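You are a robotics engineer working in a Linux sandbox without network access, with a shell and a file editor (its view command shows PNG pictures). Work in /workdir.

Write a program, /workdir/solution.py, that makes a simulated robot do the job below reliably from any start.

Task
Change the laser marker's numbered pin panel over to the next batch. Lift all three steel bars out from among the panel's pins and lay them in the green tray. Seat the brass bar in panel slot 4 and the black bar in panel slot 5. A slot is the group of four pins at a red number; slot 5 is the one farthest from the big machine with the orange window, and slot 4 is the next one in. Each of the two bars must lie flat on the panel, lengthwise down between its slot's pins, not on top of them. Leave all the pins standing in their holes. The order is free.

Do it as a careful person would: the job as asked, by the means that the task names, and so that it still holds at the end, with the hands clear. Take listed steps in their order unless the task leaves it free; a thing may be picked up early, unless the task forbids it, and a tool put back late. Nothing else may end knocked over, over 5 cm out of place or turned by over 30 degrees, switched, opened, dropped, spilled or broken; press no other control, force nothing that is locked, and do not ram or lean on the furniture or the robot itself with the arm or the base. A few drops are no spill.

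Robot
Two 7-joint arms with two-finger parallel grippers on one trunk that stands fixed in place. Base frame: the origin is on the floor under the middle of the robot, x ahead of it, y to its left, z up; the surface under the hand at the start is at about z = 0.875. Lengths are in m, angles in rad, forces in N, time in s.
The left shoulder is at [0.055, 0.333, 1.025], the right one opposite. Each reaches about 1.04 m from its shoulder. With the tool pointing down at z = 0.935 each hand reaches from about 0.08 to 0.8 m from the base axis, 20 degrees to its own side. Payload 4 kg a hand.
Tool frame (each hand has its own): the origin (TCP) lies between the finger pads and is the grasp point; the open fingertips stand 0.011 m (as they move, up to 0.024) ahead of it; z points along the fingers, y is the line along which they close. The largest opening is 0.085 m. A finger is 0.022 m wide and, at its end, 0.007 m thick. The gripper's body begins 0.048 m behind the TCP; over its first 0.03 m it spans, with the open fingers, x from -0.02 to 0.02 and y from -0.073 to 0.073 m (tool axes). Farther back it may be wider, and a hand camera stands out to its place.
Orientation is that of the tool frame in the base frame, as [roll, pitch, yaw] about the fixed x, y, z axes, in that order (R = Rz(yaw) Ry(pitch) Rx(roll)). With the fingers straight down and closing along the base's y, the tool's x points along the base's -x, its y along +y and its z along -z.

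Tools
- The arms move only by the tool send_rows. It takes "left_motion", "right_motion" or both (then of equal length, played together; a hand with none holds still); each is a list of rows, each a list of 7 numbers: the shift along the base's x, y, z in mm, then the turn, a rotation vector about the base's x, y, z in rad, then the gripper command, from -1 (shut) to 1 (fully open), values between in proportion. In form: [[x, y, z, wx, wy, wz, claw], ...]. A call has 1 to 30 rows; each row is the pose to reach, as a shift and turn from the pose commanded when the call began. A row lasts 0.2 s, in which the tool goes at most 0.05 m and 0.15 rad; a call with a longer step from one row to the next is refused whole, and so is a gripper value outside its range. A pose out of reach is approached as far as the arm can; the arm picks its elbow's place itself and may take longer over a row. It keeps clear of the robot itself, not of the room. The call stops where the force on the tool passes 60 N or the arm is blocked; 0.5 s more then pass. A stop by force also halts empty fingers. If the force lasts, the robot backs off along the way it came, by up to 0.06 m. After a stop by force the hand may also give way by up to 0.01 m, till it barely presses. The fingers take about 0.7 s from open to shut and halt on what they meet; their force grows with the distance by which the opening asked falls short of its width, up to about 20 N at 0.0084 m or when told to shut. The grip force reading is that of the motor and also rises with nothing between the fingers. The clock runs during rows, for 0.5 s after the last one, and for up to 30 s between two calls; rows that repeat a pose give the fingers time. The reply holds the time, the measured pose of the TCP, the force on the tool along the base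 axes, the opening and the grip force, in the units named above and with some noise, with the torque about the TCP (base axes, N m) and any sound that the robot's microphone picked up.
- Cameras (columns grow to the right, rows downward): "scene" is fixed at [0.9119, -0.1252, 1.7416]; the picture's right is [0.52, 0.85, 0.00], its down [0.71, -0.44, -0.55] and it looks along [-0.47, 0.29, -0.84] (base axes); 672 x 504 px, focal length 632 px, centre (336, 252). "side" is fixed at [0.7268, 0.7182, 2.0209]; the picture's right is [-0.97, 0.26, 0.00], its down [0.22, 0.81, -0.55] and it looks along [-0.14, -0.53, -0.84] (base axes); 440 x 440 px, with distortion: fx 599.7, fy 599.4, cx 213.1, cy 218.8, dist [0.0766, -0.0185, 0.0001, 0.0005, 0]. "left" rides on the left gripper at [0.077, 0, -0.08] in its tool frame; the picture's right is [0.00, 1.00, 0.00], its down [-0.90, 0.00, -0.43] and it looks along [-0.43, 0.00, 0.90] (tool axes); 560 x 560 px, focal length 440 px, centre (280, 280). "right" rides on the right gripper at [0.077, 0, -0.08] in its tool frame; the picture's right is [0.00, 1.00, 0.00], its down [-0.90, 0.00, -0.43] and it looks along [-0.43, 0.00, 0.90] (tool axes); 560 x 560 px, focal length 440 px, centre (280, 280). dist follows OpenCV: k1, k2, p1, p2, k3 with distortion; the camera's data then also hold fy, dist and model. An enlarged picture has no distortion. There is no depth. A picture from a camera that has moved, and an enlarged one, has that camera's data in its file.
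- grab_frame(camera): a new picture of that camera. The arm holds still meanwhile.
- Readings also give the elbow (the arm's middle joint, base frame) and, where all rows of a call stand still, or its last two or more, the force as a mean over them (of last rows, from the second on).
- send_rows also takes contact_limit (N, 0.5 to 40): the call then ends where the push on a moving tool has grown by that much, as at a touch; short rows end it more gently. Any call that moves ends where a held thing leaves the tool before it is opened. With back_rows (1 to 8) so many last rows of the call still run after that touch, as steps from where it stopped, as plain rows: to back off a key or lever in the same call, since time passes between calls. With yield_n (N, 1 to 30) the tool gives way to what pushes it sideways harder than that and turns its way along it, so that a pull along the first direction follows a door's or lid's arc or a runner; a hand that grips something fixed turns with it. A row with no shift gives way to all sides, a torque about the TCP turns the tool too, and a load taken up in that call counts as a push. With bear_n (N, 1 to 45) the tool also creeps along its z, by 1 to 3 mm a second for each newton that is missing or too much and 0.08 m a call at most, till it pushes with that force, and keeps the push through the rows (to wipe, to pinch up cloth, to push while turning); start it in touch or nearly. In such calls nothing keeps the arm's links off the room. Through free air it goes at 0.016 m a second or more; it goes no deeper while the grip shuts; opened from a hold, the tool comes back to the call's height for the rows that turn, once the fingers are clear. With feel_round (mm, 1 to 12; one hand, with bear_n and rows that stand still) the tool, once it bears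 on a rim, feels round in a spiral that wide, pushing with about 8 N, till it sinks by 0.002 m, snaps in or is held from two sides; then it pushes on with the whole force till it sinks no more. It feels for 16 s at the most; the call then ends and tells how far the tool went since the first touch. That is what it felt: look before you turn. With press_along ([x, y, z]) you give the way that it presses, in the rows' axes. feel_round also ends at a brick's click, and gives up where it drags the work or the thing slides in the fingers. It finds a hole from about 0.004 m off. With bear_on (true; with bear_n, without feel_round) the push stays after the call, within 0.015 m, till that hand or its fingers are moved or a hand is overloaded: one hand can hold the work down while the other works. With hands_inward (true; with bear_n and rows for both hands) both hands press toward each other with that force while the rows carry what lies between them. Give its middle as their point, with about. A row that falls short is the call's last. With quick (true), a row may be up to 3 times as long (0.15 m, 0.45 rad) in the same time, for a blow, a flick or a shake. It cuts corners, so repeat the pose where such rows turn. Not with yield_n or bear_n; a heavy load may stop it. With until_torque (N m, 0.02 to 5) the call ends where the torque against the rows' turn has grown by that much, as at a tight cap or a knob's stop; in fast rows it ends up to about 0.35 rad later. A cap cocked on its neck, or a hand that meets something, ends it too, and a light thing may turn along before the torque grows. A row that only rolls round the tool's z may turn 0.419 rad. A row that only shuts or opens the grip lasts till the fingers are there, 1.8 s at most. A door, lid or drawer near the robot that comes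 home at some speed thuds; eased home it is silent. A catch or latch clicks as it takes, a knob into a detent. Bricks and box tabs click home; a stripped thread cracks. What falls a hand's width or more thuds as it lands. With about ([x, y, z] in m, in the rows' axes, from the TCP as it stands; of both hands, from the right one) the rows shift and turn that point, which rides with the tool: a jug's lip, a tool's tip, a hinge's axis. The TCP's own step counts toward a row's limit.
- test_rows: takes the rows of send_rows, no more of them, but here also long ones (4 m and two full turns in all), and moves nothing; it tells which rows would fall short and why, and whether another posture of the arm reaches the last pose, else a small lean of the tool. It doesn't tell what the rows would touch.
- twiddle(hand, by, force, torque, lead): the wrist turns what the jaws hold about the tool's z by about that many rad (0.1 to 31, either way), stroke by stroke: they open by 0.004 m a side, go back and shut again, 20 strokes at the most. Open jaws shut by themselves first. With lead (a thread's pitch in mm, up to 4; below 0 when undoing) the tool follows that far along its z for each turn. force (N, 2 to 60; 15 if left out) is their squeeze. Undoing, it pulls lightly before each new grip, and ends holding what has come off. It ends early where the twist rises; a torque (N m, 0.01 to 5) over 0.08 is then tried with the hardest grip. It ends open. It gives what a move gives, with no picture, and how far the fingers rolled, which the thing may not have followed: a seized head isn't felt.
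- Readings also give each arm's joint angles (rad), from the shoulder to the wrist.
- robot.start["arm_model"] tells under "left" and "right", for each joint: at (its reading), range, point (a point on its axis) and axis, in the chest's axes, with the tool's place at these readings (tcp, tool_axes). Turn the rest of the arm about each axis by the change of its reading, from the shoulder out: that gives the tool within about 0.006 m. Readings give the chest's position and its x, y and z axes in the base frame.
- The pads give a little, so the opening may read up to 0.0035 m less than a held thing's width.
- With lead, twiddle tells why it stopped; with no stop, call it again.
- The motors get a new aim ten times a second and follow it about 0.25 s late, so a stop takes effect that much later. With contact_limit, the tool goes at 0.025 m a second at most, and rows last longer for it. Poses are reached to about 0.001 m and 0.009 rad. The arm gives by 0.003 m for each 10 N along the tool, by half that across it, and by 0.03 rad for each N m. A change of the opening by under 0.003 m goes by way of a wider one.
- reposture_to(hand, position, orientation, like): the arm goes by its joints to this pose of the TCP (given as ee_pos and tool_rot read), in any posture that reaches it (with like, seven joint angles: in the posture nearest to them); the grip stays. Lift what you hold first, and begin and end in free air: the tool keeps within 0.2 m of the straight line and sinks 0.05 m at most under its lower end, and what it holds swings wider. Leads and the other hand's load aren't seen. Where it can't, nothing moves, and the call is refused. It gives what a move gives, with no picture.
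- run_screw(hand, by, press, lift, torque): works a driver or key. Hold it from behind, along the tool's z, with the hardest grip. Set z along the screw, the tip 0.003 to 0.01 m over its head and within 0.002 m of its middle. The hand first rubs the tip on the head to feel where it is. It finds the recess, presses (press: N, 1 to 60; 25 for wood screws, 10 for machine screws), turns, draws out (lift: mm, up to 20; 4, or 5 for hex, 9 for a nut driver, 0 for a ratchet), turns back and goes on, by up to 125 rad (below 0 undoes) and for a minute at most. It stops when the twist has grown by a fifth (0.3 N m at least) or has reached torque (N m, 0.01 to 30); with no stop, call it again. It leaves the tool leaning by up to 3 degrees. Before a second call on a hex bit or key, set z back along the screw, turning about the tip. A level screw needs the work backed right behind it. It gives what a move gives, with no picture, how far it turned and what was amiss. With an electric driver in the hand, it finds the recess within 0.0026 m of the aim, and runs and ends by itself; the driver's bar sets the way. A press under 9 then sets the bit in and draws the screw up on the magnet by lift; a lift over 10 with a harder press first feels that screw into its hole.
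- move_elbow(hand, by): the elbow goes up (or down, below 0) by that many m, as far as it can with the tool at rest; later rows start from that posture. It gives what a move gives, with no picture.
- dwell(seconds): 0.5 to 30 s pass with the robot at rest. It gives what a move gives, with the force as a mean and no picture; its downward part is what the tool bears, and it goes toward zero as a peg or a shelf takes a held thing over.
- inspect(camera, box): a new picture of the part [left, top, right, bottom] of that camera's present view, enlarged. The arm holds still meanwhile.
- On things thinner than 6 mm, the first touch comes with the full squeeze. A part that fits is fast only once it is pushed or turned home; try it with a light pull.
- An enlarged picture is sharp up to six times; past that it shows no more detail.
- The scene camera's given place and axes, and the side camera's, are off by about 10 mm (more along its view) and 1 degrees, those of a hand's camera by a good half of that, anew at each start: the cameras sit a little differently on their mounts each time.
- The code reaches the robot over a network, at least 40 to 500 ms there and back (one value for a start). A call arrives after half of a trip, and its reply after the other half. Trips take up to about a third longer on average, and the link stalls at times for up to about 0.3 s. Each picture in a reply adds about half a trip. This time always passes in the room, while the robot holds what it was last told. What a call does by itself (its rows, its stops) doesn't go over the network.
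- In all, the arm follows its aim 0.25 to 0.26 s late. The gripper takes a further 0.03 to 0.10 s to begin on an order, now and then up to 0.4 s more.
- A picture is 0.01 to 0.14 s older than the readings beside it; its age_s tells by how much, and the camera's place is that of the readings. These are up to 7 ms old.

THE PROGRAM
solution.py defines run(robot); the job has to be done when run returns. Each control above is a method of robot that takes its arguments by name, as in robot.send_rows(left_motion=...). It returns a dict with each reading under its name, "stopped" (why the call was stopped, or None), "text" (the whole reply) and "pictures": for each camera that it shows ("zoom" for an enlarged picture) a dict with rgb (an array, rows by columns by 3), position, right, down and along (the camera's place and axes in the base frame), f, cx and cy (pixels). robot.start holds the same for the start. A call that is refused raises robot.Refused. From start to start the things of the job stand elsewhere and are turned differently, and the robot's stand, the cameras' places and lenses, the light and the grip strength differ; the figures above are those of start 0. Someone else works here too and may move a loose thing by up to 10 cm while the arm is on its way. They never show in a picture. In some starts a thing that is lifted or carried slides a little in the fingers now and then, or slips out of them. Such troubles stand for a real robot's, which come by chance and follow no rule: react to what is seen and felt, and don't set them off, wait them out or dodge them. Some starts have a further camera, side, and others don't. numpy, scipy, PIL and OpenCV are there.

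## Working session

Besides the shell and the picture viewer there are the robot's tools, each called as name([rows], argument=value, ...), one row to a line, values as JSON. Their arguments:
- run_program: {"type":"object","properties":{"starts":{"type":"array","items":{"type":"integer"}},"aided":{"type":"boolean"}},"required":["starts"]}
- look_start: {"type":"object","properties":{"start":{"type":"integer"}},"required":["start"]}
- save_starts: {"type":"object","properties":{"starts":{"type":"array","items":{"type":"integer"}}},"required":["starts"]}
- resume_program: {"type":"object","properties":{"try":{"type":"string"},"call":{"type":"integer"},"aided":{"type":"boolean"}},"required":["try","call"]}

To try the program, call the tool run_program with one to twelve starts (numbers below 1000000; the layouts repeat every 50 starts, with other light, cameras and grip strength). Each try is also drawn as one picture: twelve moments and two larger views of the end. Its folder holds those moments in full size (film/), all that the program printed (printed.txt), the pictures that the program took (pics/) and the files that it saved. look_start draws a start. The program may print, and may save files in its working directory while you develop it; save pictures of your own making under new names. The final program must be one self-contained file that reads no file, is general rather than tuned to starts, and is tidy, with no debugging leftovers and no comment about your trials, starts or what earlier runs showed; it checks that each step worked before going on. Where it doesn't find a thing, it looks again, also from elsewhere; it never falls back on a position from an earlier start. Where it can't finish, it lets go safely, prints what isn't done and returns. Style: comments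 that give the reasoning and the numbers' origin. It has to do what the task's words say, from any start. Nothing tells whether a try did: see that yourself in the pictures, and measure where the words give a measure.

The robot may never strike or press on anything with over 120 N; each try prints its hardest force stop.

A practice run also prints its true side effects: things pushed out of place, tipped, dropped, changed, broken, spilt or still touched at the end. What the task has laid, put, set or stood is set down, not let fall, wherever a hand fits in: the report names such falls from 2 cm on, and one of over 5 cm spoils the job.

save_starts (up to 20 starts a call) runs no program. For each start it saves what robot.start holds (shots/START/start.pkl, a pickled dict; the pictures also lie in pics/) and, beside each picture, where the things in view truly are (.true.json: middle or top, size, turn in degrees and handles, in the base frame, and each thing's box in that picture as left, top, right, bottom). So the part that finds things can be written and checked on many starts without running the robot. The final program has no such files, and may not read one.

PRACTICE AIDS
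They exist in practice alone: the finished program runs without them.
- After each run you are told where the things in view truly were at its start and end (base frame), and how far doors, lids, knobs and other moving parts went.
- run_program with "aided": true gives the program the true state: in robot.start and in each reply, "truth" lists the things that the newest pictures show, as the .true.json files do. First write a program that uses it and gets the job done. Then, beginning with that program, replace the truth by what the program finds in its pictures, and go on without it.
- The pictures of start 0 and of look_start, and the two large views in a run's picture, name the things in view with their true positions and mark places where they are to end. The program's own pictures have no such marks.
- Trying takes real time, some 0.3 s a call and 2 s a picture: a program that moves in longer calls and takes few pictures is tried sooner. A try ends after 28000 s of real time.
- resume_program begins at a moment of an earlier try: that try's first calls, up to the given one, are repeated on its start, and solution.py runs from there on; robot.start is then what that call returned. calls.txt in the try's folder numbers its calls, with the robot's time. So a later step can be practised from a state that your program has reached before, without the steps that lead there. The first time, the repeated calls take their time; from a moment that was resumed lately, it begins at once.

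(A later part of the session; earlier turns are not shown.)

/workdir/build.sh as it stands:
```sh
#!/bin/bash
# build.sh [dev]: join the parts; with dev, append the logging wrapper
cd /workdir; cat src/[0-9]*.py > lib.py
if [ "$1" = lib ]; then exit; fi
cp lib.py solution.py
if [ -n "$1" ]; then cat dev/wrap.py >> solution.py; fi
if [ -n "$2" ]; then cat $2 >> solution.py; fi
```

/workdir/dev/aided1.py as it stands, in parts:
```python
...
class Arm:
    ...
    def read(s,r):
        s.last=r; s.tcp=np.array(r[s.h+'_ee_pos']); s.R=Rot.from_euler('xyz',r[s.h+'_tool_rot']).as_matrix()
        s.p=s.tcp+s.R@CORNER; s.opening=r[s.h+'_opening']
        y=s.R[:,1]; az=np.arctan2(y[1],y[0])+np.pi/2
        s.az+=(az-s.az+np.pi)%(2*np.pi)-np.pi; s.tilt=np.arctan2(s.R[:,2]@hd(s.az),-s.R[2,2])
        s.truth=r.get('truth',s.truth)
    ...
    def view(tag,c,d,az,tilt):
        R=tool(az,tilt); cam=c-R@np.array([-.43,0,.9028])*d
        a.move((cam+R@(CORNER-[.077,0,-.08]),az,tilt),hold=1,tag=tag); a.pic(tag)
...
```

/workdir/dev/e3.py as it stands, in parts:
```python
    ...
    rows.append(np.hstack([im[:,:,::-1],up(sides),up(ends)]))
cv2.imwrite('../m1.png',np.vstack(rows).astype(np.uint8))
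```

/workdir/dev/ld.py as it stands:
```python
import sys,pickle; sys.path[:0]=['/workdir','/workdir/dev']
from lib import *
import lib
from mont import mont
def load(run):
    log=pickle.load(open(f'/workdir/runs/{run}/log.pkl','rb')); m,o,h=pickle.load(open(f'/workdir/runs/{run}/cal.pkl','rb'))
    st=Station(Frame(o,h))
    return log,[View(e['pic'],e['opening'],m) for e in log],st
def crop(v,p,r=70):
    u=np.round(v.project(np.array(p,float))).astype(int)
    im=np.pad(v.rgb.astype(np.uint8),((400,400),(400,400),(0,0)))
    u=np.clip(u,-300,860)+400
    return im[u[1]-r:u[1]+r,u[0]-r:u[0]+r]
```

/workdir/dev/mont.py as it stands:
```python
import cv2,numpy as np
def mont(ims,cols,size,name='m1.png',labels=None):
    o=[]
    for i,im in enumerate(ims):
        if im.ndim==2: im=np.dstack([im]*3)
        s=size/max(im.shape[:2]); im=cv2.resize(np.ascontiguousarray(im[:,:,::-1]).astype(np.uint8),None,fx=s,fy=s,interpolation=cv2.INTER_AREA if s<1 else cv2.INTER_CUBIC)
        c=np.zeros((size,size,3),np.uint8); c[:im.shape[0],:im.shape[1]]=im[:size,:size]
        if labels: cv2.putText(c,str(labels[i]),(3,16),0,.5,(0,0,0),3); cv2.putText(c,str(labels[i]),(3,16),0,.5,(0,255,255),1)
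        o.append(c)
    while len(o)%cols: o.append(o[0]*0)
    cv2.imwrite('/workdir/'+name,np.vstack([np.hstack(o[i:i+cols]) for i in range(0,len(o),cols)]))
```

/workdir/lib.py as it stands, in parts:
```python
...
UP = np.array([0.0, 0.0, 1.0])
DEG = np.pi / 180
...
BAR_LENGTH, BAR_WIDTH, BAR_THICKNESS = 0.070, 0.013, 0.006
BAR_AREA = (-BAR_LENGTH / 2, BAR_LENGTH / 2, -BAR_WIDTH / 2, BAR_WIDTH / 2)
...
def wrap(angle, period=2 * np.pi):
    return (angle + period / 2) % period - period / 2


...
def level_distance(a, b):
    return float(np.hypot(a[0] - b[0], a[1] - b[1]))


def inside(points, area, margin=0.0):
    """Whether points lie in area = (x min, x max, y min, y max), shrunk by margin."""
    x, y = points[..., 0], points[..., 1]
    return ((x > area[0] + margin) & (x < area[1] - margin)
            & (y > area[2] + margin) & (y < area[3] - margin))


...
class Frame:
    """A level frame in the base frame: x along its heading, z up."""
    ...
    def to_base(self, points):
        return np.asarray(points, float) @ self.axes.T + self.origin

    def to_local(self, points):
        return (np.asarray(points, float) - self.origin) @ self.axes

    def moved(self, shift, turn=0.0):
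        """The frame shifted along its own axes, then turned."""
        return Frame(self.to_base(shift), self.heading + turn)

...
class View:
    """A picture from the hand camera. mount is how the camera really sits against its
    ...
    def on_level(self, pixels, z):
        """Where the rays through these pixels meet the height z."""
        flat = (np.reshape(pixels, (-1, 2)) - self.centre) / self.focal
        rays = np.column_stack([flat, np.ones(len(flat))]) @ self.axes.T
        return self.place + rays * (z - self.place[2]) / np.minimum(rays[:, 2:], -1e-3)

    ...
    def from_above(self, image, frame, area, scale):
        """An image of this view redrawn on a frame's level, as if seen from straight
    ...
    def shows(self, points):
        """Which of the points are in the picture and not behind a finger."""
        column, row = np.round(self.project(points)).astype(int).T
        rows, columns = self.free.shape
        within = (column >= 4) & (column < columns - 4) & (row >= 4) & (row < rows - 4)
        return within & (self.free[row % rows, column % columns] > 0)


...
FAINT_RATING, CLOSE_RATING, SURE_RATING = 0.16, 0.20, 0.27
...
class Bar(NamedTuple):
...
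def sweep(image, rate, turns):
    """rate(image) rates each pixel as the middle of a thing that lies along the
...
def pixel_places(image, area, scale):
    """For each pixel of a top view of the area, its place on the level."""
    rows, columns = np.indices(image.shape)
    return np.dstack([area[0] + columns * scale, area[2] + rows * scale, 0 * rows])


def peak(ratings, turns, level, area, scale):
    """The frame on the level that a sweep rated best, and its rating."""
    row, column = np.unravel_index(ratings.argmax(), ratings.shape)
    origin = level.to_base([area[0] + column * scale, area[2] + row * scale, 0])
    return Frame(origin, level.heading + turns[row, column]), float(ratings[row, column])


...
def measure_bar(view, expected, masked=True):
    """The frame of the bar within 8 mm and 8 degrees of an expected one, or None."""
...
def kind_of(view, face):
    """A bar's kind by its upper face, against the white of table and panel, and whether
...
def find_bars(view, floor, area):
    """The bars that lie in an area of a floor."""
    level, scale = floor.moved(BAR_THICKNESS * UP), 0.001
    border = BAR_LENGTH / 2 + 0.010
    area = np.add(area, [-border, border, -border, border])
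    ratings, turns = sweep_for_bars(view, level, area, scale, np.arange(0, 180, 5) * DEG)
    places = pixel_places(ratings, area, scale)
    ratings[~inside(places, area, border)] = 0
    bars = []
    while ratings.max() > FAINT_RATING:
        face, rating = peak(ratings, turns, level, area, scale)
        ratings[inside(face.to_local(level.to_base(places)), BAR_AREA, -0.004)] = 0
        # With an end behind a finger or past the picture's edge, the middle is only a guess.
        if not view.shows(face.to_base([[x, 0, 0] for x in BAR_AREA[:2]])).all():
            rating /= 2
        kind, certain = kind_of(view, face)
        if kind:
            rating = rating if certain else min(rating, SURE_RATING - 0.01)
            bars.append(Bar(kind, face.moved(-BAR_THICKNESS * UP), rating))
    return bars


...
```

View /workdir/m1.png

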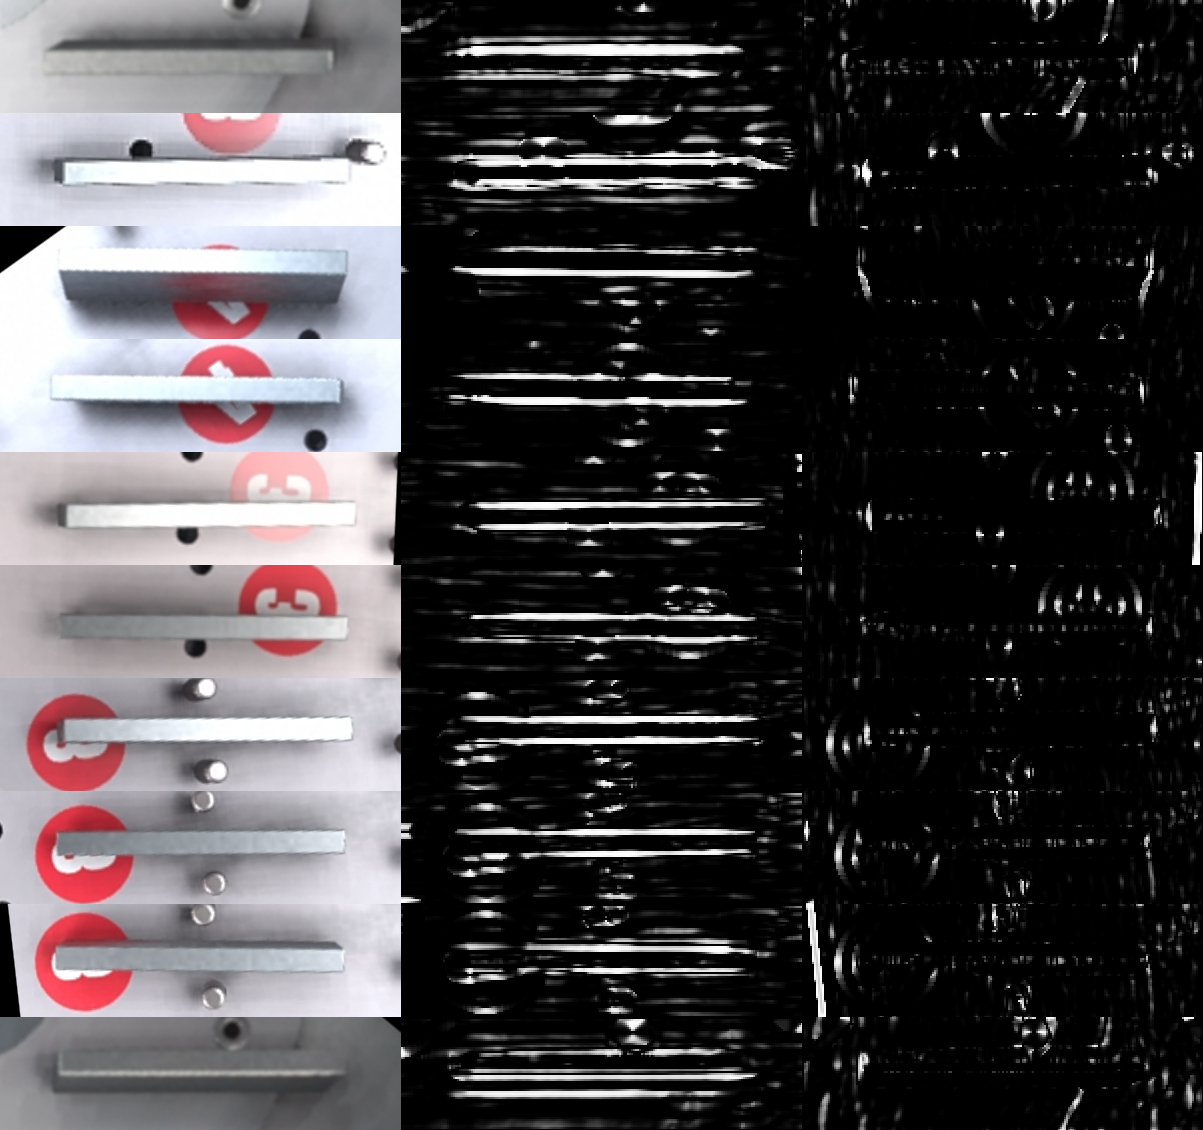

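```bash
cd /workdir/dev && cat > p1.py <<'E'
import os
P=dict(noise=.018,al=9,soft=1,top=7,e0=.25,cl=.5,step=4,run=.005,cont=.5,endrun=.002)
P.update(eval(os.environ.get('P','{}')))
def edges_along_rows(image, run):
    smooth = cv2.blur(image, (int(run) | 1, 1))
    colours = np.array([[1, 1, 1, 0]]) / 3
    along, across = (cv2.transform(cv2.Sobel(smooth, -1, *order, ksize=1) ** 2, colours)
                     for order in ((1, 0), (0, 1)))
    across = np.sqrt(across)
    soft = cv2.morphologyEx(across, cv2.MORPH_OPEN, np.ones((P['top'], 1), np.uint8))
    sharp = (across - soft) ** 2
    return smooth[..., 3] * sharp / (sharp + P['noise'] ** 2 + P['al'] * along + P['soft']*soft ** 2)

def sweep_for_bars(view, level, area, scale, turns, masked=True):
    def window(length, width):
        return int(round(length / scale)) | 1, int(round(width / scale)) | 1

    def mean(image, length, width):
        return cv2.blur(image, window(length, width))

    def either_side(image, distance, axis):
        return [np.roll(image, sign * int(round(distance / scale)), axis) for sign in (1, -1)]

    def rate(image):
        sides = edges_along_rows(image, P['run'] / scale)
        ends = edges_along_rows(cv2.transpose(image), P['endrun'] / scale).T
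        thirds = mean(sides, 0.022, 0)
        loose = cv2.dilate(thirds, np.ones(window(0, 0.002)[::-1], np.uint8))
        thirds = 0.8 * loose + 0.2 * thirds
        edge = np.minimum(thirds, np.minimum(*either_side(thirds, 0.023, 1)))
        edge -= sum(either_side(loose, 0.050, 1)) * P['cont']
        ratings = []
        for widths in ([BAR_THICKNESS], [0.010, BAR_WIDTH, 0.016]):
            end = mean(ends, 0, widths[0] - 0.002)
            end = 0.7*cv2.dilate(end, np.ones(window(0.002, 0)[::-1], np.uint8))+0.3*end
            end = np.max([weight * sum(either_side(end, BAR_LENGTH / 2 * size, 1))
                          for size, weight in ((1, 1), (1.04, 0.9), (1.08, 0.7))], axis=0)
            both = np.max([np.minimum(*either_side(edge, w / 2, 0)) for w in widths], axis=0)
            clutter = mean(sides, 0.060, widths[0] - 0.004)
            ratings.append(np.sqrt(np.maximum(both * (end / 2*(1-P['e0'])+P['e0']), 0)) - clutter * P['cl'])
        return np.maximum(*ratings)

    logs = cv2.GaussianBlur(np.log(view.rgb + 12), (0, 0), 0.6)
    free = np.pad((view.free if masked else np.ones_like(view.free))[3:-3, 3:-3], 3)
    return sweep(view.from_above(np.dstack([logs, free]), level, area, scale), rate, turns)

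def find_bars(view, floor, area):
    """The bars that lie in an area of a floor."""
    level = floor.moved(BAR_THICKNESS * UP)
    scale = (view.place[2] - level.origin[2]) / view.focal*P.get('sc',1.1)
    rows, columns = view.free.shape
    corners = level.to_local(view.on_level([[0, 0], [columns, 0], [0, rows], [columns, rows]], level.origin[2]))
    border = BAR_LENGTH / 2 + 0.010
    (x0, y0, _), (x1, y1, _) = corners.min(axis=0), corners.max(axis=0)
    big = np.clip(np.add(area, [-border, border, -border, border]), [x0, x0, y0, y0], [x1, x1, y1, y1])
    ratings, turns = sweep_for_bars(view, level, big, scale, np.arange(0, 180, P['step']) * DEG)
    places = pixel_places(ratings, big, scale)
    ratings[~inside(places, area)] = 0
    bars = []
    while ratings.max() > FAINT_RATING:
        face, rating = peak(ratings, turns, level, big, scale)
        ratings[inside(face.to_local(level.to_base(places)), BAR_AREA, -0.004)] = 0
        if not view.shows(face.to_base([[x, 0, 0] for x in BAR_AREA[:2]])).all():
            rating /= 2
        kind, certain = kind_of(view, face)
        if kind:
            bars.append(Bar(kind, face.moved(-BAR_THICKNESS * UP), rating))
    return bars
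E
cd .. && ./build.sh lib && cd dev && time python ev.py p1.py
```

```text
Still running in the background as job /tmp/bash_jobs.1000/068893e9d216 (pid 7114).
```

```bash
cat /tmp/bash_jobs.1000/068893e9d216/std*
```

```text
real	10m31.999s
user	18m27.960s
sys	2m9.435s
flat 342 [0.24 0.44 0.61 0.72 0.81 0.91] wrong kind 1 err [1.07 2.09 8.91]
edge 39 [0.23 0.27 0.42 0.51 0.66 0.8 ] wrong kind 0 err [2.36 5.49 7.32]
tilt 8 [0.6  0.6  0.61 0.65 0.78 0.83] wrong kind 0 err [1.56 2.99 3.59]
ghost 3173 [0.36 0.36 0.35 0.33 0.33 0.33 0.32 0.32 0.32 0.32 0.32 0.32] 20th/50th [0.31 0.27]
edge 011_start19 steel (0.58, -0.02) [0.6  0.51 0.36 0.29]
edge 011_start19 steel (0.59, -0.11) [0.7  0.66 0.57 0.44 0.23]
edge 011_start20 black (0.61, 0.01) [0.91 0.81 0.8  0.74]
edge 011_start20 black (0.71, 0.27) [0.82 0.74 0.67]
edge 011_start26 steel (0.68, 0.19) [0.73]
edge 012_start16 black (0.67, 0.3) [0.72]
edge 012_start23 steel (0.63, -0.06) [0.58 0.54 0.5  0.5  0.46]
edge 015_start8 steel (0.64, -0.02) [0.85 0.71 0.31]
edge 015_start8 steel (0.69, 0.21) [0.72]
edge 016_start6 steel (0.69, 0.13) [0.71 0.69 0.69 0.65 0.59]
edge 021_start54 steel (0.68, 0.11) [0.77 0.74 0.51 0.46]
edge 021_start58 steel (0.75, 0.18) [0.74 0.62 0.52]
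tilt 011_start20 steel (0.45, 0.0) [0.84]
tilt 012_start23 steel (0.48, -0.24) [0.79 0.76]
tilt 012_start23 steel (0.52, -0.16) [0.83 0.8  0.67 0.6 ]
tilt 012_start26 steel (0.76, 0.13) [0.62]
```

```bash
cd /workdir/dev && cp ev.pkl ev_p1.pkl && cat > e4.py <<'E'
from ld import *
DS=pickle.load(open('ds2.pkl','rb'))
R=pickle.load(open('ev.pkl','rb'))
ims=[];lab=[]
G=sorted([r for r in R if r[0]=='ghost'],key=lambda r:-r[2])[:14]
F=sorted([r for r in R if r[0]=='flat'],key=lambda r:r[2])[:12]
W=[r for r in R if r[0]!='ghost' and r[3]!=r[4]][:2]
X=sorted([r for r in R if r[0]=='flat'],key=lambda r:-r[6])[:7]
for r in G+F+W+X:
        d=DS[r[1]]; v=View(d['pic'],d['opening'],d['mount'])
        c=crop(v,r[7],100).copy(); cv2.circle(c,(100,100),2,(255,0,255),-1)
        ims.append(c); lab.append(f"{r[0][0]}{r[1]} {r[2]:.2f} {r[4]} {r[6]*1000:.0f}")
mont(ims,7,215,labels=lab)
E
python e4.py
```

```text
(no output)
```

View /workdir/m1.png

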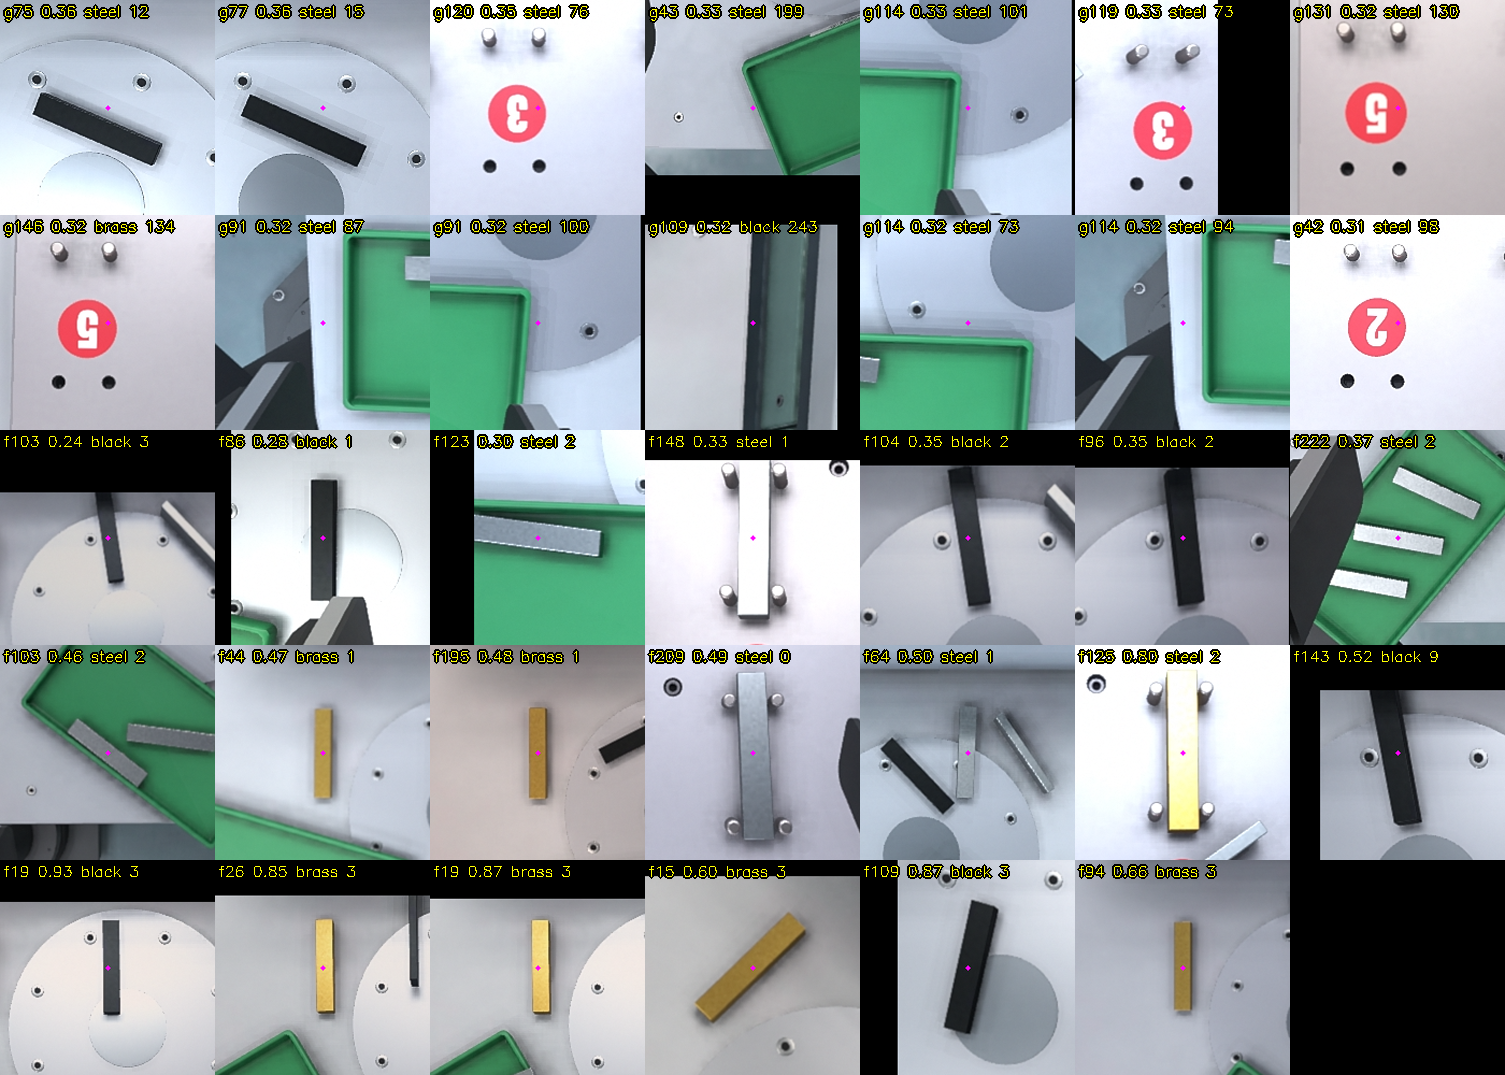

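```bash
cd /workdir/dev && (P="dict(sc=1.4,step=5)" python ev.py p1.py > o_sc14.txt 2>&1 &) ; cat wrap.py; cat meas.py | head -40; grep -E "measure_bar" ../runs/021_start50/trace.txt | head -20; ls ../runs | wc -l; ls ../runs/*/log.pkl | wc -l
```

```text
# ---- development wrapper (not part of the final program)
import pickle as _pickle
_run = run
INJECT = None
JOB = []
_init = Job.__init__
Job.__init__ = lambda j, r: (JOB.append(j), _init(j, r))[1]


class _Spy:
    def __init__(s, robot):
        s._r = robot; s.log = []; s.last = robot.start; s.truth = robot.start.get('truth'); s.lines = []; s.n = 0
        s.start = robot.start; s.Refused = robot.Refused

    def __getattr__(s, name):
        f = getattr(s._r, name)

        def call(**k):
            r = (INJECT(s, f, k) if INJECT and name == 'send_rows' else f(**k)); s.n += 1
            if 'right_ee_pos' in r: s.last = r
            s.truth = r.get('truth', s.truth)
            for p in r.get('pictures', {}).values():
                s.log.append(dict(pic=p, truth=s.truth, opening=s.last['right_opening'], n=s.n, time=s.last['time'],
                                  tcp=s.last['right_ee_pos'], rot=s.last['right_tool_rot']))
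            l = s.last
            if name in ('grab_frame', 'inspect'):
                s.lines.append(f"{s.n} pic {len(s.log) - 1}")
            elif name == 'test_rows':
                s.lines.append(f"{s.n} test " + r['text'][:400].replace('\n', ' '))
            else:
                R = Rotation.from_euler('xyz', l['right_tool_rot']).as_matrix(); p = l['right_ee_pos'] + R @ CORNER
                h = np.arctan2(R[1, 1], R[0, 1]) + np.pi / 2
                s.lines.append(f"{s.n} {l['time']:.1f} {name[:4]}{len(k.get('right_motion', []))} {np.round(p, 4).tolist()} h{wrap(h) / DEG:.1f} l{np.arccos(-R[2, 2]) / DEG:.1f} op{l['right_opening']} g{l['right_gripper_force']} F{l['right_wrist_force']} j{np.round(l['right_joint angles'], 1).tolist()} "
                               + (l['stopped'] or '')[:110] + ' '.join(q + str(v)[:150] for q, v in l.items() if 'reach' in q or 'hear' in q))
            return r
        return call


def note(*a):
    SPY.lines.append('# ' + ' '.join(str(x) for x in a))


def _fmt(v):
    if isinstance(v, Frame): return f"F({np.round(v.origin, 4).tolist()},{v.heading / DEG:.1f})"
    if isinstance(v, Bar): return f"{v.kind}{_fmt(v.frame)}r{v.rating:.2f}"
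    if isinstance(v, Grip): return f"G(t{v.turn / DEG:.0f} a{v.along} l{v.lean / DEG:.0f} o{v.opening})"
    if isinstance(v, Pose): return f"P({np.round(v.point, 4).tolist()},{v.heading / DEG:.1f},{v.lean / DEG:.0f})"
    if isinstance(v, View): return 'V'
    if isinstance(v, float): return f"{v:.4f}"
    if isinstance(v, (list, tuple)): return '[' + ' '.join(_fmt(x) for x in v) + ']'
    if isinstance(v, np.ndarray): return str(np.round(v, 4).tolist()) if v.size < 7 else f"arr{v.shape}"
    return str(v)[:40]


def _trace(owner, name, after=None):
    f = owner[name] if isinstance(owner, dict) else getattr(owner, name)

    def g(*a, **k):
        try:
            r = f(*a, **k)
        except Exception as e:
            note(name, 'RAISED', repr(e)[:120]); raise
        note(name, _fmt(a if isinstance(owner, dict) else a[1:]) if after is None else after(a[0]), '->', _fmt(r))
        return r
    if isinstance(owner, dict): owner[name] = g
    else: setattr(owner, name, g)


for _n in ('choose_plan', 'pick', 'let_go', 'aim_at_slot', 'see_lying', 'set_aside', 'draw_free'): _trace(Job, _n)
_trace(Job, 'survey', lambda j: 'tray ' + _fmt(j.station.tray) + _fmt(j.station.bars) + f' pending {len(j.station.pending())}')
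_trace(Job, 'find_panel', lambda j: (_pickle.dump((j.mount, j.station.panel.origin, j.station.panel.heading), open('cal.pkl', 'wb')), _fmt([j.mount, j.station.panel]))[1])
_trace(Arm, 'lower')
_trace(globals(), 'measure_bar')


def run(robot):
    global SPY
    SPY = _Spy(robot)
    try:
        _run(SPY)
    finally:
        open('trace.txt', 'w').write('\n'.join(SPY.lines) + '\n')
        _pickle.dump(SPY.log, open('log.pkl', 'wb'))
import sys,pickle; sys.path.insert(0,'dev')
from ba import *
L=pickle.load(open('runs/006_start11/log.pkl','rb'))
def ray(p,uv,s=1):
    t,R=C(p); d=R@np.array([(uv[0]*s-p['cx'])/p['f'],(uv[1]*s-p['cy'])/p['f'],1]); return t,d/np.linalg.norm(d)
def tri(rs):
    A=sum(np.eye(3)-np.outer(d,d) for t,d in rs); b=sum((np.eye(3)-np.outer(d,d))@t for t,d in rs); return np.linalg.solve(A,b)
s=560/480
print('knob top',M@tri([ray(L[1]['pic'],(268,207),s),ray(L[3]['pic'],(240,143),s)]))
print('knob base',M@tri([ray(L[1]['pic'],(266,210),s),ray(L[3]['pic'],(240,222),s)]), 250*s/L[1]['pic']['f']*.245,130*s/L[1]['pic']['f']*.225)
p=L[4]['pic']
e=back(p,(240*s,187*s),.962); print('edge top',M@e)
t,d=ray(p,(240,205),s); k=((M@e)[0]-(M@t)[0])/(M@d)[0]; print('edge bottom',M@(t+k*d))
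print('base foot',M@back(p,(240*s,274*s),.875),M@back(p,(52*s,270*s),.875),M@back(p,(437*s,270*s),.875))
for i in (7,8,9,10): print(L[i]['pic']['rgb'].shape,L[i]['pic']['f'])
# hand boxes: intersect with the tool's y=0 plane
for i,pts in ((7,dict(tip=(262,330),camlow=(360,240),camout=(390,205),camtop=(367,178),vis=(378,105),boxlow=(185,195),boxtop=(181,146))),(10,dict(tip=(232,365),camlow=(345,293),camout=(370,268),vis=(362,190),boxlow=(185,245),boxtop=(184,213)))):
    p=L[i]['pic']; s=p['rgb'].shape[1]/480
    for n,uv in pts.items():
        t,d=ray(p,uv,s); R=L[i]['R']; t=(t-L[i]['tcp'])@R; d=d@R; print(i,n,np.round(t-d*t[1]/d[1],3))
# measure_bar [V F([0.69, 0.2145, 0.962],44.9)] -> F([0.69, 0.2134, 0.962],44.9)
# measure_bar [V F([0.3578, -0.0094, 0.8787],127.3)] -> F([0.3573, -0.0091, 0.8787],126.8)
# measure_bar [V F([0.7881, 0.1104, 0.962],44.9)] -> F([0.7879, 0.1102, 0.962],44.9)
# measure_bar [V F([0.3729, 0.0342, 0.8788],112.4)] -> F([0.3728, 0.0345, 0.8788],112.9)
# measure_bar [V F([0.7373, 0.16, 0.962],44.9)] -> F([0.7374, 0.1605, 0.962],44.9)
# measure_bar [V F([0.3519, -0.0536, 0.8792],112.4)] -> F([0.3522, -0.0535, 0.8792],112.9)
# measure_bar [V F([0.5447, -0.0222, 0.877],44.9)] -> F([0.5447, -0.0218, 0.877],44.9)
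# measure_bar [V F([0.5609, 0.1254, 0.9938],44.8)] -> F([0.5614, 0.1242, 0.9938],44.3)
# measure_bar [V F([0.637, 0.2616, 0.962],44.9)] -> F([0.637, 0.2623, 0.962],44.4)
# measure_bar [V F([0.4734, 0.0465, 0.877],44.9)] -> F([0.4741, 0.049, 0.877],44.9)
# measure_bar [V F([0.5977, 0.0898, 0.9943],44.8)] -> F([0.5983, 0.0893, 0.9943],44.3)
# measure_bar [V F([0.6874, 0.211, 0.962],44.9)] -> F([0.6878, 0.2117, 0.962],44.4)
82
77
```

```bash
cd /workdir/dev && cat > e5.py <<'E'
from ld import *
import glob,os,re
M=[]
for f in sorted(glob.glob('/workdir/runs/*/trace.txt')):
    run=os.path.basename(os.path.dirname(f))
    if run<'011' or not os.path.exists(f'/workdir/runs/{run}/cal.pkl'): continue
    log=pickle.load(open(f'/workdir/runs/{run}/log.pkl','rb')); m,o,h=pickle.load(open(f'/workdir/runs/{run}/cal.pkl','rb'))
    k=None
    L=open(f).read().split('\n')
    for n,l in enumerate(L):
        q=re.match(r'\d+ pic (\d+)',l)
        if q: k=int(q[1])
        if l.startswith('# measure_bar'):
            F=[(np.array(eval(c)),float(a)*DEG) for c,a in re.findall(r'F\((\[[^\]]*\]),([-0-9.]*)\)',l)]
            e=log[k]
            M.append(dict(run=run,k=k,pic=dict(e['pic']),opening=e['opening'],mount=m,exp=F[0],old=F[1] if len(F)>1 else None,held=F[0][0][2]>.98,truth=e['truth']))
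pickle.dump(M,open('mb.pkl','wb')); print(len(M),sum(x['held'] for x in M),sum(x['old'] is None for x in M),sum(x['truth'] is not None for x in M))
print([x['truth'] for x in M if x['truth']][0][:3])
E
python e5.py; sleep 200; cat o_sc14.txt
```

```text
610 93 20 344
[{'name': 'steel bar', 'centre': [0.725, 0.179, 0.965], 'size': [0.013, 0.07, 0.006], 'yaw': 135.0, 'tilt': 0, 'foot_top_z': [0.962, 0.968]}, {'name': 'done tray', 'top': [0.65, -0.185, 0.88], 'size': [0.182, 0.092], 'yaw': -33.0}, {'name': 'brass bar', 'centre': [0.509, 0.014, 0.878], 'size': [0.013, 0.07, 0.006], 'yaw': 135.0, 'tilt': 0, 'foot_top_z': [0.875, 0.881]}]
```

```bash
cd /workdir/dev && cat > evm.py <<'E'
"""evm.py PATCH: measure_bar on all logged calls, against the old result and the truth"""
from ld import *
import os
from multiprocessing import Pool
cv2.setNumThreads(1)
if len(sys.argv)>1 and sys.argv[1]!='-': exec(open(sys.argv[1]).read(),lib.__dict__)
M=pickle.load(open('mb.pkl','rb'))
lib.CLOSE_RATING=-1
_peak=lib.peak; last=[0]
def pk(*a):
    r=_peak(*a); last[0]=r[1]; return r
lib.peak=pk
def one(i):
    d=M[i]; v=View(d['pic'],d['opening'],d['mount'])
    f=lib.measure_bar(v,Frame(*d['exp']),not d['held'])
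    return (f.origin,f.heading,last[0])
if __name__=='__main__':
    with Pool(2) as p: R=p.map(one,range(len(M)),4)
    pickle.dump(R,open('evm.pkl','wb'))
    np.set_printoptions(precision=2,suppress=True,linewidth=200)
    for held in (False,True):
        I=[i for i,d in enumerate(M) if d['held']==held and d['old']]
        print('held',held,len(I),'rating',np.percentile([R[i][2] for i in I],[0,1,5,25,50,90]))
        D=np.array([np.r_[Frame(*M[i]['old']).to_local(R[i][0])[:2]*1000,wrap(R[i][1]-M[i]['old'][1])/DEG] for i in I])
        print(' vs old mean',D.mean(0),'abs pct',np.percentile(np.abs(D),[50,90,99,100],axis=0).T.round(2).tolist())
        for name in ('old','new'):
            E=[]
            for i in I:
                f=Frame(*(M[i]['old'] if name=='old' else R[i][:2]))
                T=[t for t in M[i]['truth'] or [] if 'bar' in t['name'] and level_distance(t['centre'],f.origin)<.01 and t['tilt']<8]
                if T: E.append(np.r_[f.to_local(T[0]['centre'])[:2]*1000,wrap((T[0]['yaw']-90)*DEG-f.heading,np.pi)/DEG])
            E=np.array(E); print(' ',name,'vs truth',len(E),'mean',E.mean(0),'sd',E.std(0),'max',np.abs(E).max(0))
    print('old None:',[(i,round(R[i][2],2)) for i,d in enumerate(M) if not d['old']])
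E
sleep 100; cat o_sc14.txt; time python evm.py p1.py
```

```text
flat 342 [0.22 0.41 0.59 0.66 0.77 0.9 ] wrong kind 1 err [1.05 2.14 8.52]
edge 39 [0.   0.15 0.31 0.41 0.57 0.75] wrong kind 0 err [3.26 5.95 9.29]
tilt 8 [0.48 0.51 0.6  0.67 0.73 0.81] wrong kind 0 err [1.56 2.8  3.16]
ghost 3421 [0.4  0.39 0.39 0.38 0.35 0.35 0.34 0.34 0.33 0.33 0.33 0.33] 20th/50th [0.31 0.27]
edge 011_start19 steel (0.58, -0.02) [0.58 0.43 0.31 0.  ]
edge 011_start19 steel (0.59, -0.11) [0.72 0.62 0.5  0.42 0.2 ]
edge 011_start20 black (0.61, 0.01) [0.86 0.78 0.74 0.59]
edge 011_start20 black (0.71, 0.27) [0.8  0.66 0.66]
edge 011_start26 steel (0.68, 0.19) [0.57]
edge 012_start16 black (0.67, 0.3) [0.73]
edge 012_start23 steel (0.63, -0.06) [0.6  0.48 0.45 0.41 0.38]
edge 015_start8 steel (0.64, -0.02) [0.79 0.6  0.35]
edge 015_start8 steel (0.69, 0.21) [0.69]
edge 016_start6 steel (0.69, 0.13) [0.74 0.7  0.68 0.64 0.56]
edge 021_start54 steel (0.68, 0.11) [0.51 0.48 0.39 0.36]
edge 021_start58 steel (0.75, 0.18) [0.52 0.31 0.27]
tilt 011_start20 steel (0.45, 0.0) [0.83]
tilt 012_start23 steel (0.48, -0.24) [0.76 0.7 ]
tilt 012_start23 steel (0.52, -0.16) [0.8  0.77 0.68 0.66]
tilt 012_start26 steel (0.76, 0.13) [0.48]
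held False 497 rating [0.41 0.57 0.67 0.79 0.85 0.94]
 vs old mean [-0.01  0.   -0.07] abs pct [[0.2, 0.32, 1.03, 7.25], [0.16, 0.53, 0.92, 1.45], [0.0, 0.5, 1.5, 2.0]]
  old vs truth 237 mean [ 0.17 -0.12 -0.07] sd [0.85 0.79 0.42] max [2.6  1.91 2.1 ]
  new vs truth 237 mean [ 0.16 -0.1  -0.01] sd [0.89 0.79 0.39] max [2.64 1.88 1.5 ]
held True 93 rating [0.45 0.51 0.57 0.7  0.75 0.84]
 vs old mean [-0.04  0.01 -0.19] abs pct [[0.2, 0.52, 0.81, 1.18], [0.45, 1.01, 1.27, 1.3], [0.5, 1.5, 3.0, 3.0]]
  old vs truth 48 mean [ 0.25  0.05 -0.27] sd [0.85 0.95 0.85] max [1.78 1.89 1.9 ]
  new vs truth 48 mean [ 0.34 -0.03 -0.1 ] sd [0.92 0.8  0.73] max [1.99 2.03 2.1 ]
old None: [(90, 0.14), (92, 0.15), (93, 0.16), (94, 0.17), (96, 0.19), (97, 0.15), (105, 0.16), (106, 0.25), (193, 0.08), (225, 0.06), (340, 0.19), (505, 0.21), (506, 0.26), (507, 0.27), (559, 0.29), (560, 0.2), (561, 0.26), (562, 0.16), (563, 0.24), (564, 0.18)]
real	4m3.406s
user	7m46.719s
sys	0m9.760s
```

```bash
cd /workdir/dev && cat > e6.py <<'E'
from ld import *
M=pickle.load(open('mb.pkl','rb')); R=pickle.load(open('evm.pkl','rb'))
I=[i for i,d in enumerate(M) if d['held'] and d['old']]
D={i:abs(Frame(*M[i]['old']).to_local(R[i][0])[1])+.015*abs(wrap(R[i][1]-M[i]['old'][1])) for i in I}
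I=sorted(I,key=lambda i:-D[i])[:12]
rows=[]
for i in I:
    d=M[i]; v=View(d['pic'],d['opening'],d['mount']); lv=Frame(*d['exp']).moved(.006*UP); area=(-.045,.045,-.013,.013); s=.00013
    im=np.ascontiguousarray(v.from_above(v.rgb,lv,area,s).astype(np.uint8))
    for f,col in ((Frame(*d['old']),(255,0,0)),(Frame(*R[i][:2]),(0,255,0))):
        for y in (-.0065,.0065):
            for x0 in (np.arange(-.035,.035,.014)+(.005 if col[0] else 0)):
                p=(lv.to_local(f.to_base([[x0,y,0],[x0+.002,y,0]]))[:,:2]-[area[0],area[2]])/s
                cv2.line(im,tuple(np.round(p[0]).astype(int).tolist()),tuple(np.round(p[1]).astype(int).tolist()),col,1)
    cv2.putText(im,f"{i} {R[i][2]:.2f}",(3,16),0,.5,(255,255,0),1)
    rows.append(im[:,:,::-1])
cv2.imwrite('../m1.png',np.hstack([np.vstack(rows[:6]),np.vstack(rows[6:])]))
E
python e6.py
```

```text
(no output)
```

View /workdir/m1.png

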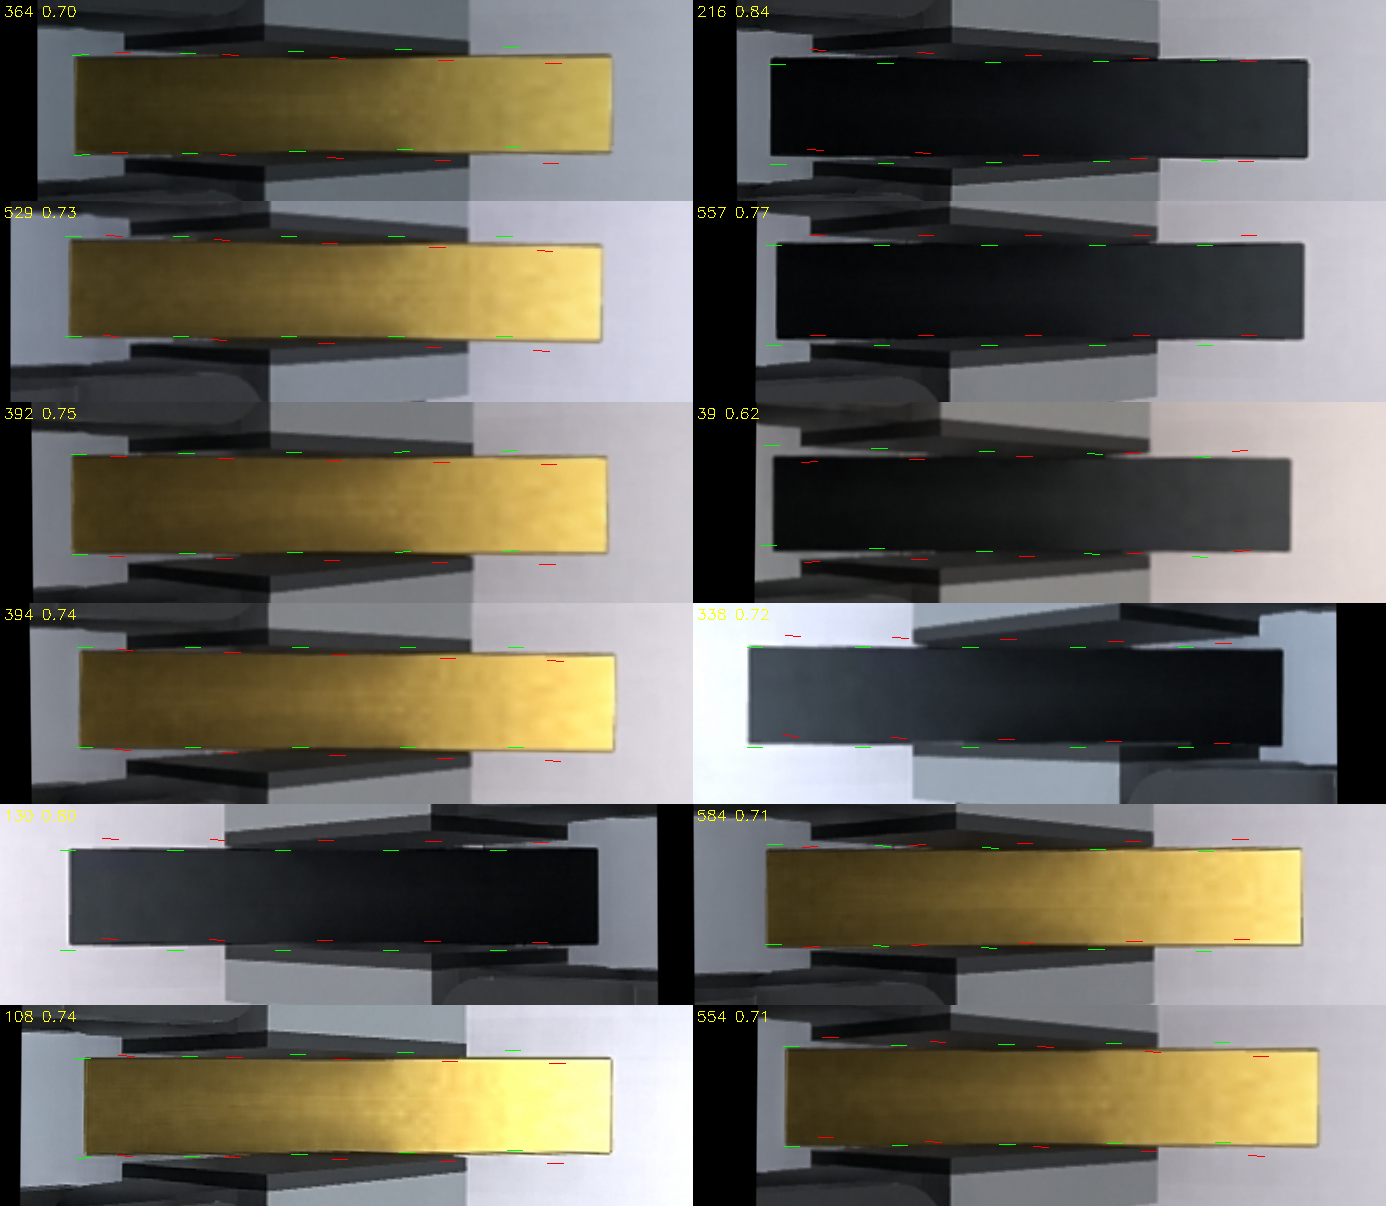

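```bash
cd /workdir/dev && cat > e7.py <<'E'
from ld import *
M=pickle.load(open('mb.pkl','rb')); R=pickle.load(open('evm.pkl','rb'))
I=[i for i,d in enumerate(M) if not d['held'] and d['old']]
D={i:level_distance(M[i]['old'][0],R[i][0]) for i in I}
edge=[i for i in I if any('bar' in t['name'] and level_distance(t['centre'],R[i][0])<.012 and t['tilt']>20 for t in M[i]['truth'] or [])]
J=sorted(I,key=lambda i:-D[i])[:4]+sorted(I,key=lambda i:R[i][2])[:6]+edge[:8]+[i for i,d in enumerate(M) if not d['old'] and R[i][2]>.2][:6]
rows=[]
for i in J:
    d=M[i]; v=View(d['pic'],d['opening'],d['mount']); lv=Frame(*d['exp']).moved(.006*UP); area=(-.05,.05,-.016,.016); s=.0002
    im=np.ascontiguousarray(v.from_above(v.rgb,lv,area,s).astype(np.uint8))
    for f,col in ((Frame(*d['old']) if d['old'] else None,(255,0,0)),(Frame(*R[i][:2]),(0,0,255))):
        if f is None: continue
        for x in (-.035,.035):
            p=(lv.to_local(f.to_base([[x,0,0]]))[0,:2]-[area[0],area[2]])/s
            cv2.circle(im,tuple(np.round(p).astype(int).tolist()),3,col,-1)
    cv2.putText(im,f"{i} {d['run']} {R[i][2]:.2f}",(3,16),0,.5,(255,0,255),1)
    rows.append(im[:,:,::-1])
while len(rows)%3: rows.append(rows[0]*0)
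cv2.imwrite('../m1.png',np.vstack([np.hstack(rows[k:k+3]) for k in range(0,len(rows),3)]))
E
python e7.py
```

```text
(no output)
```

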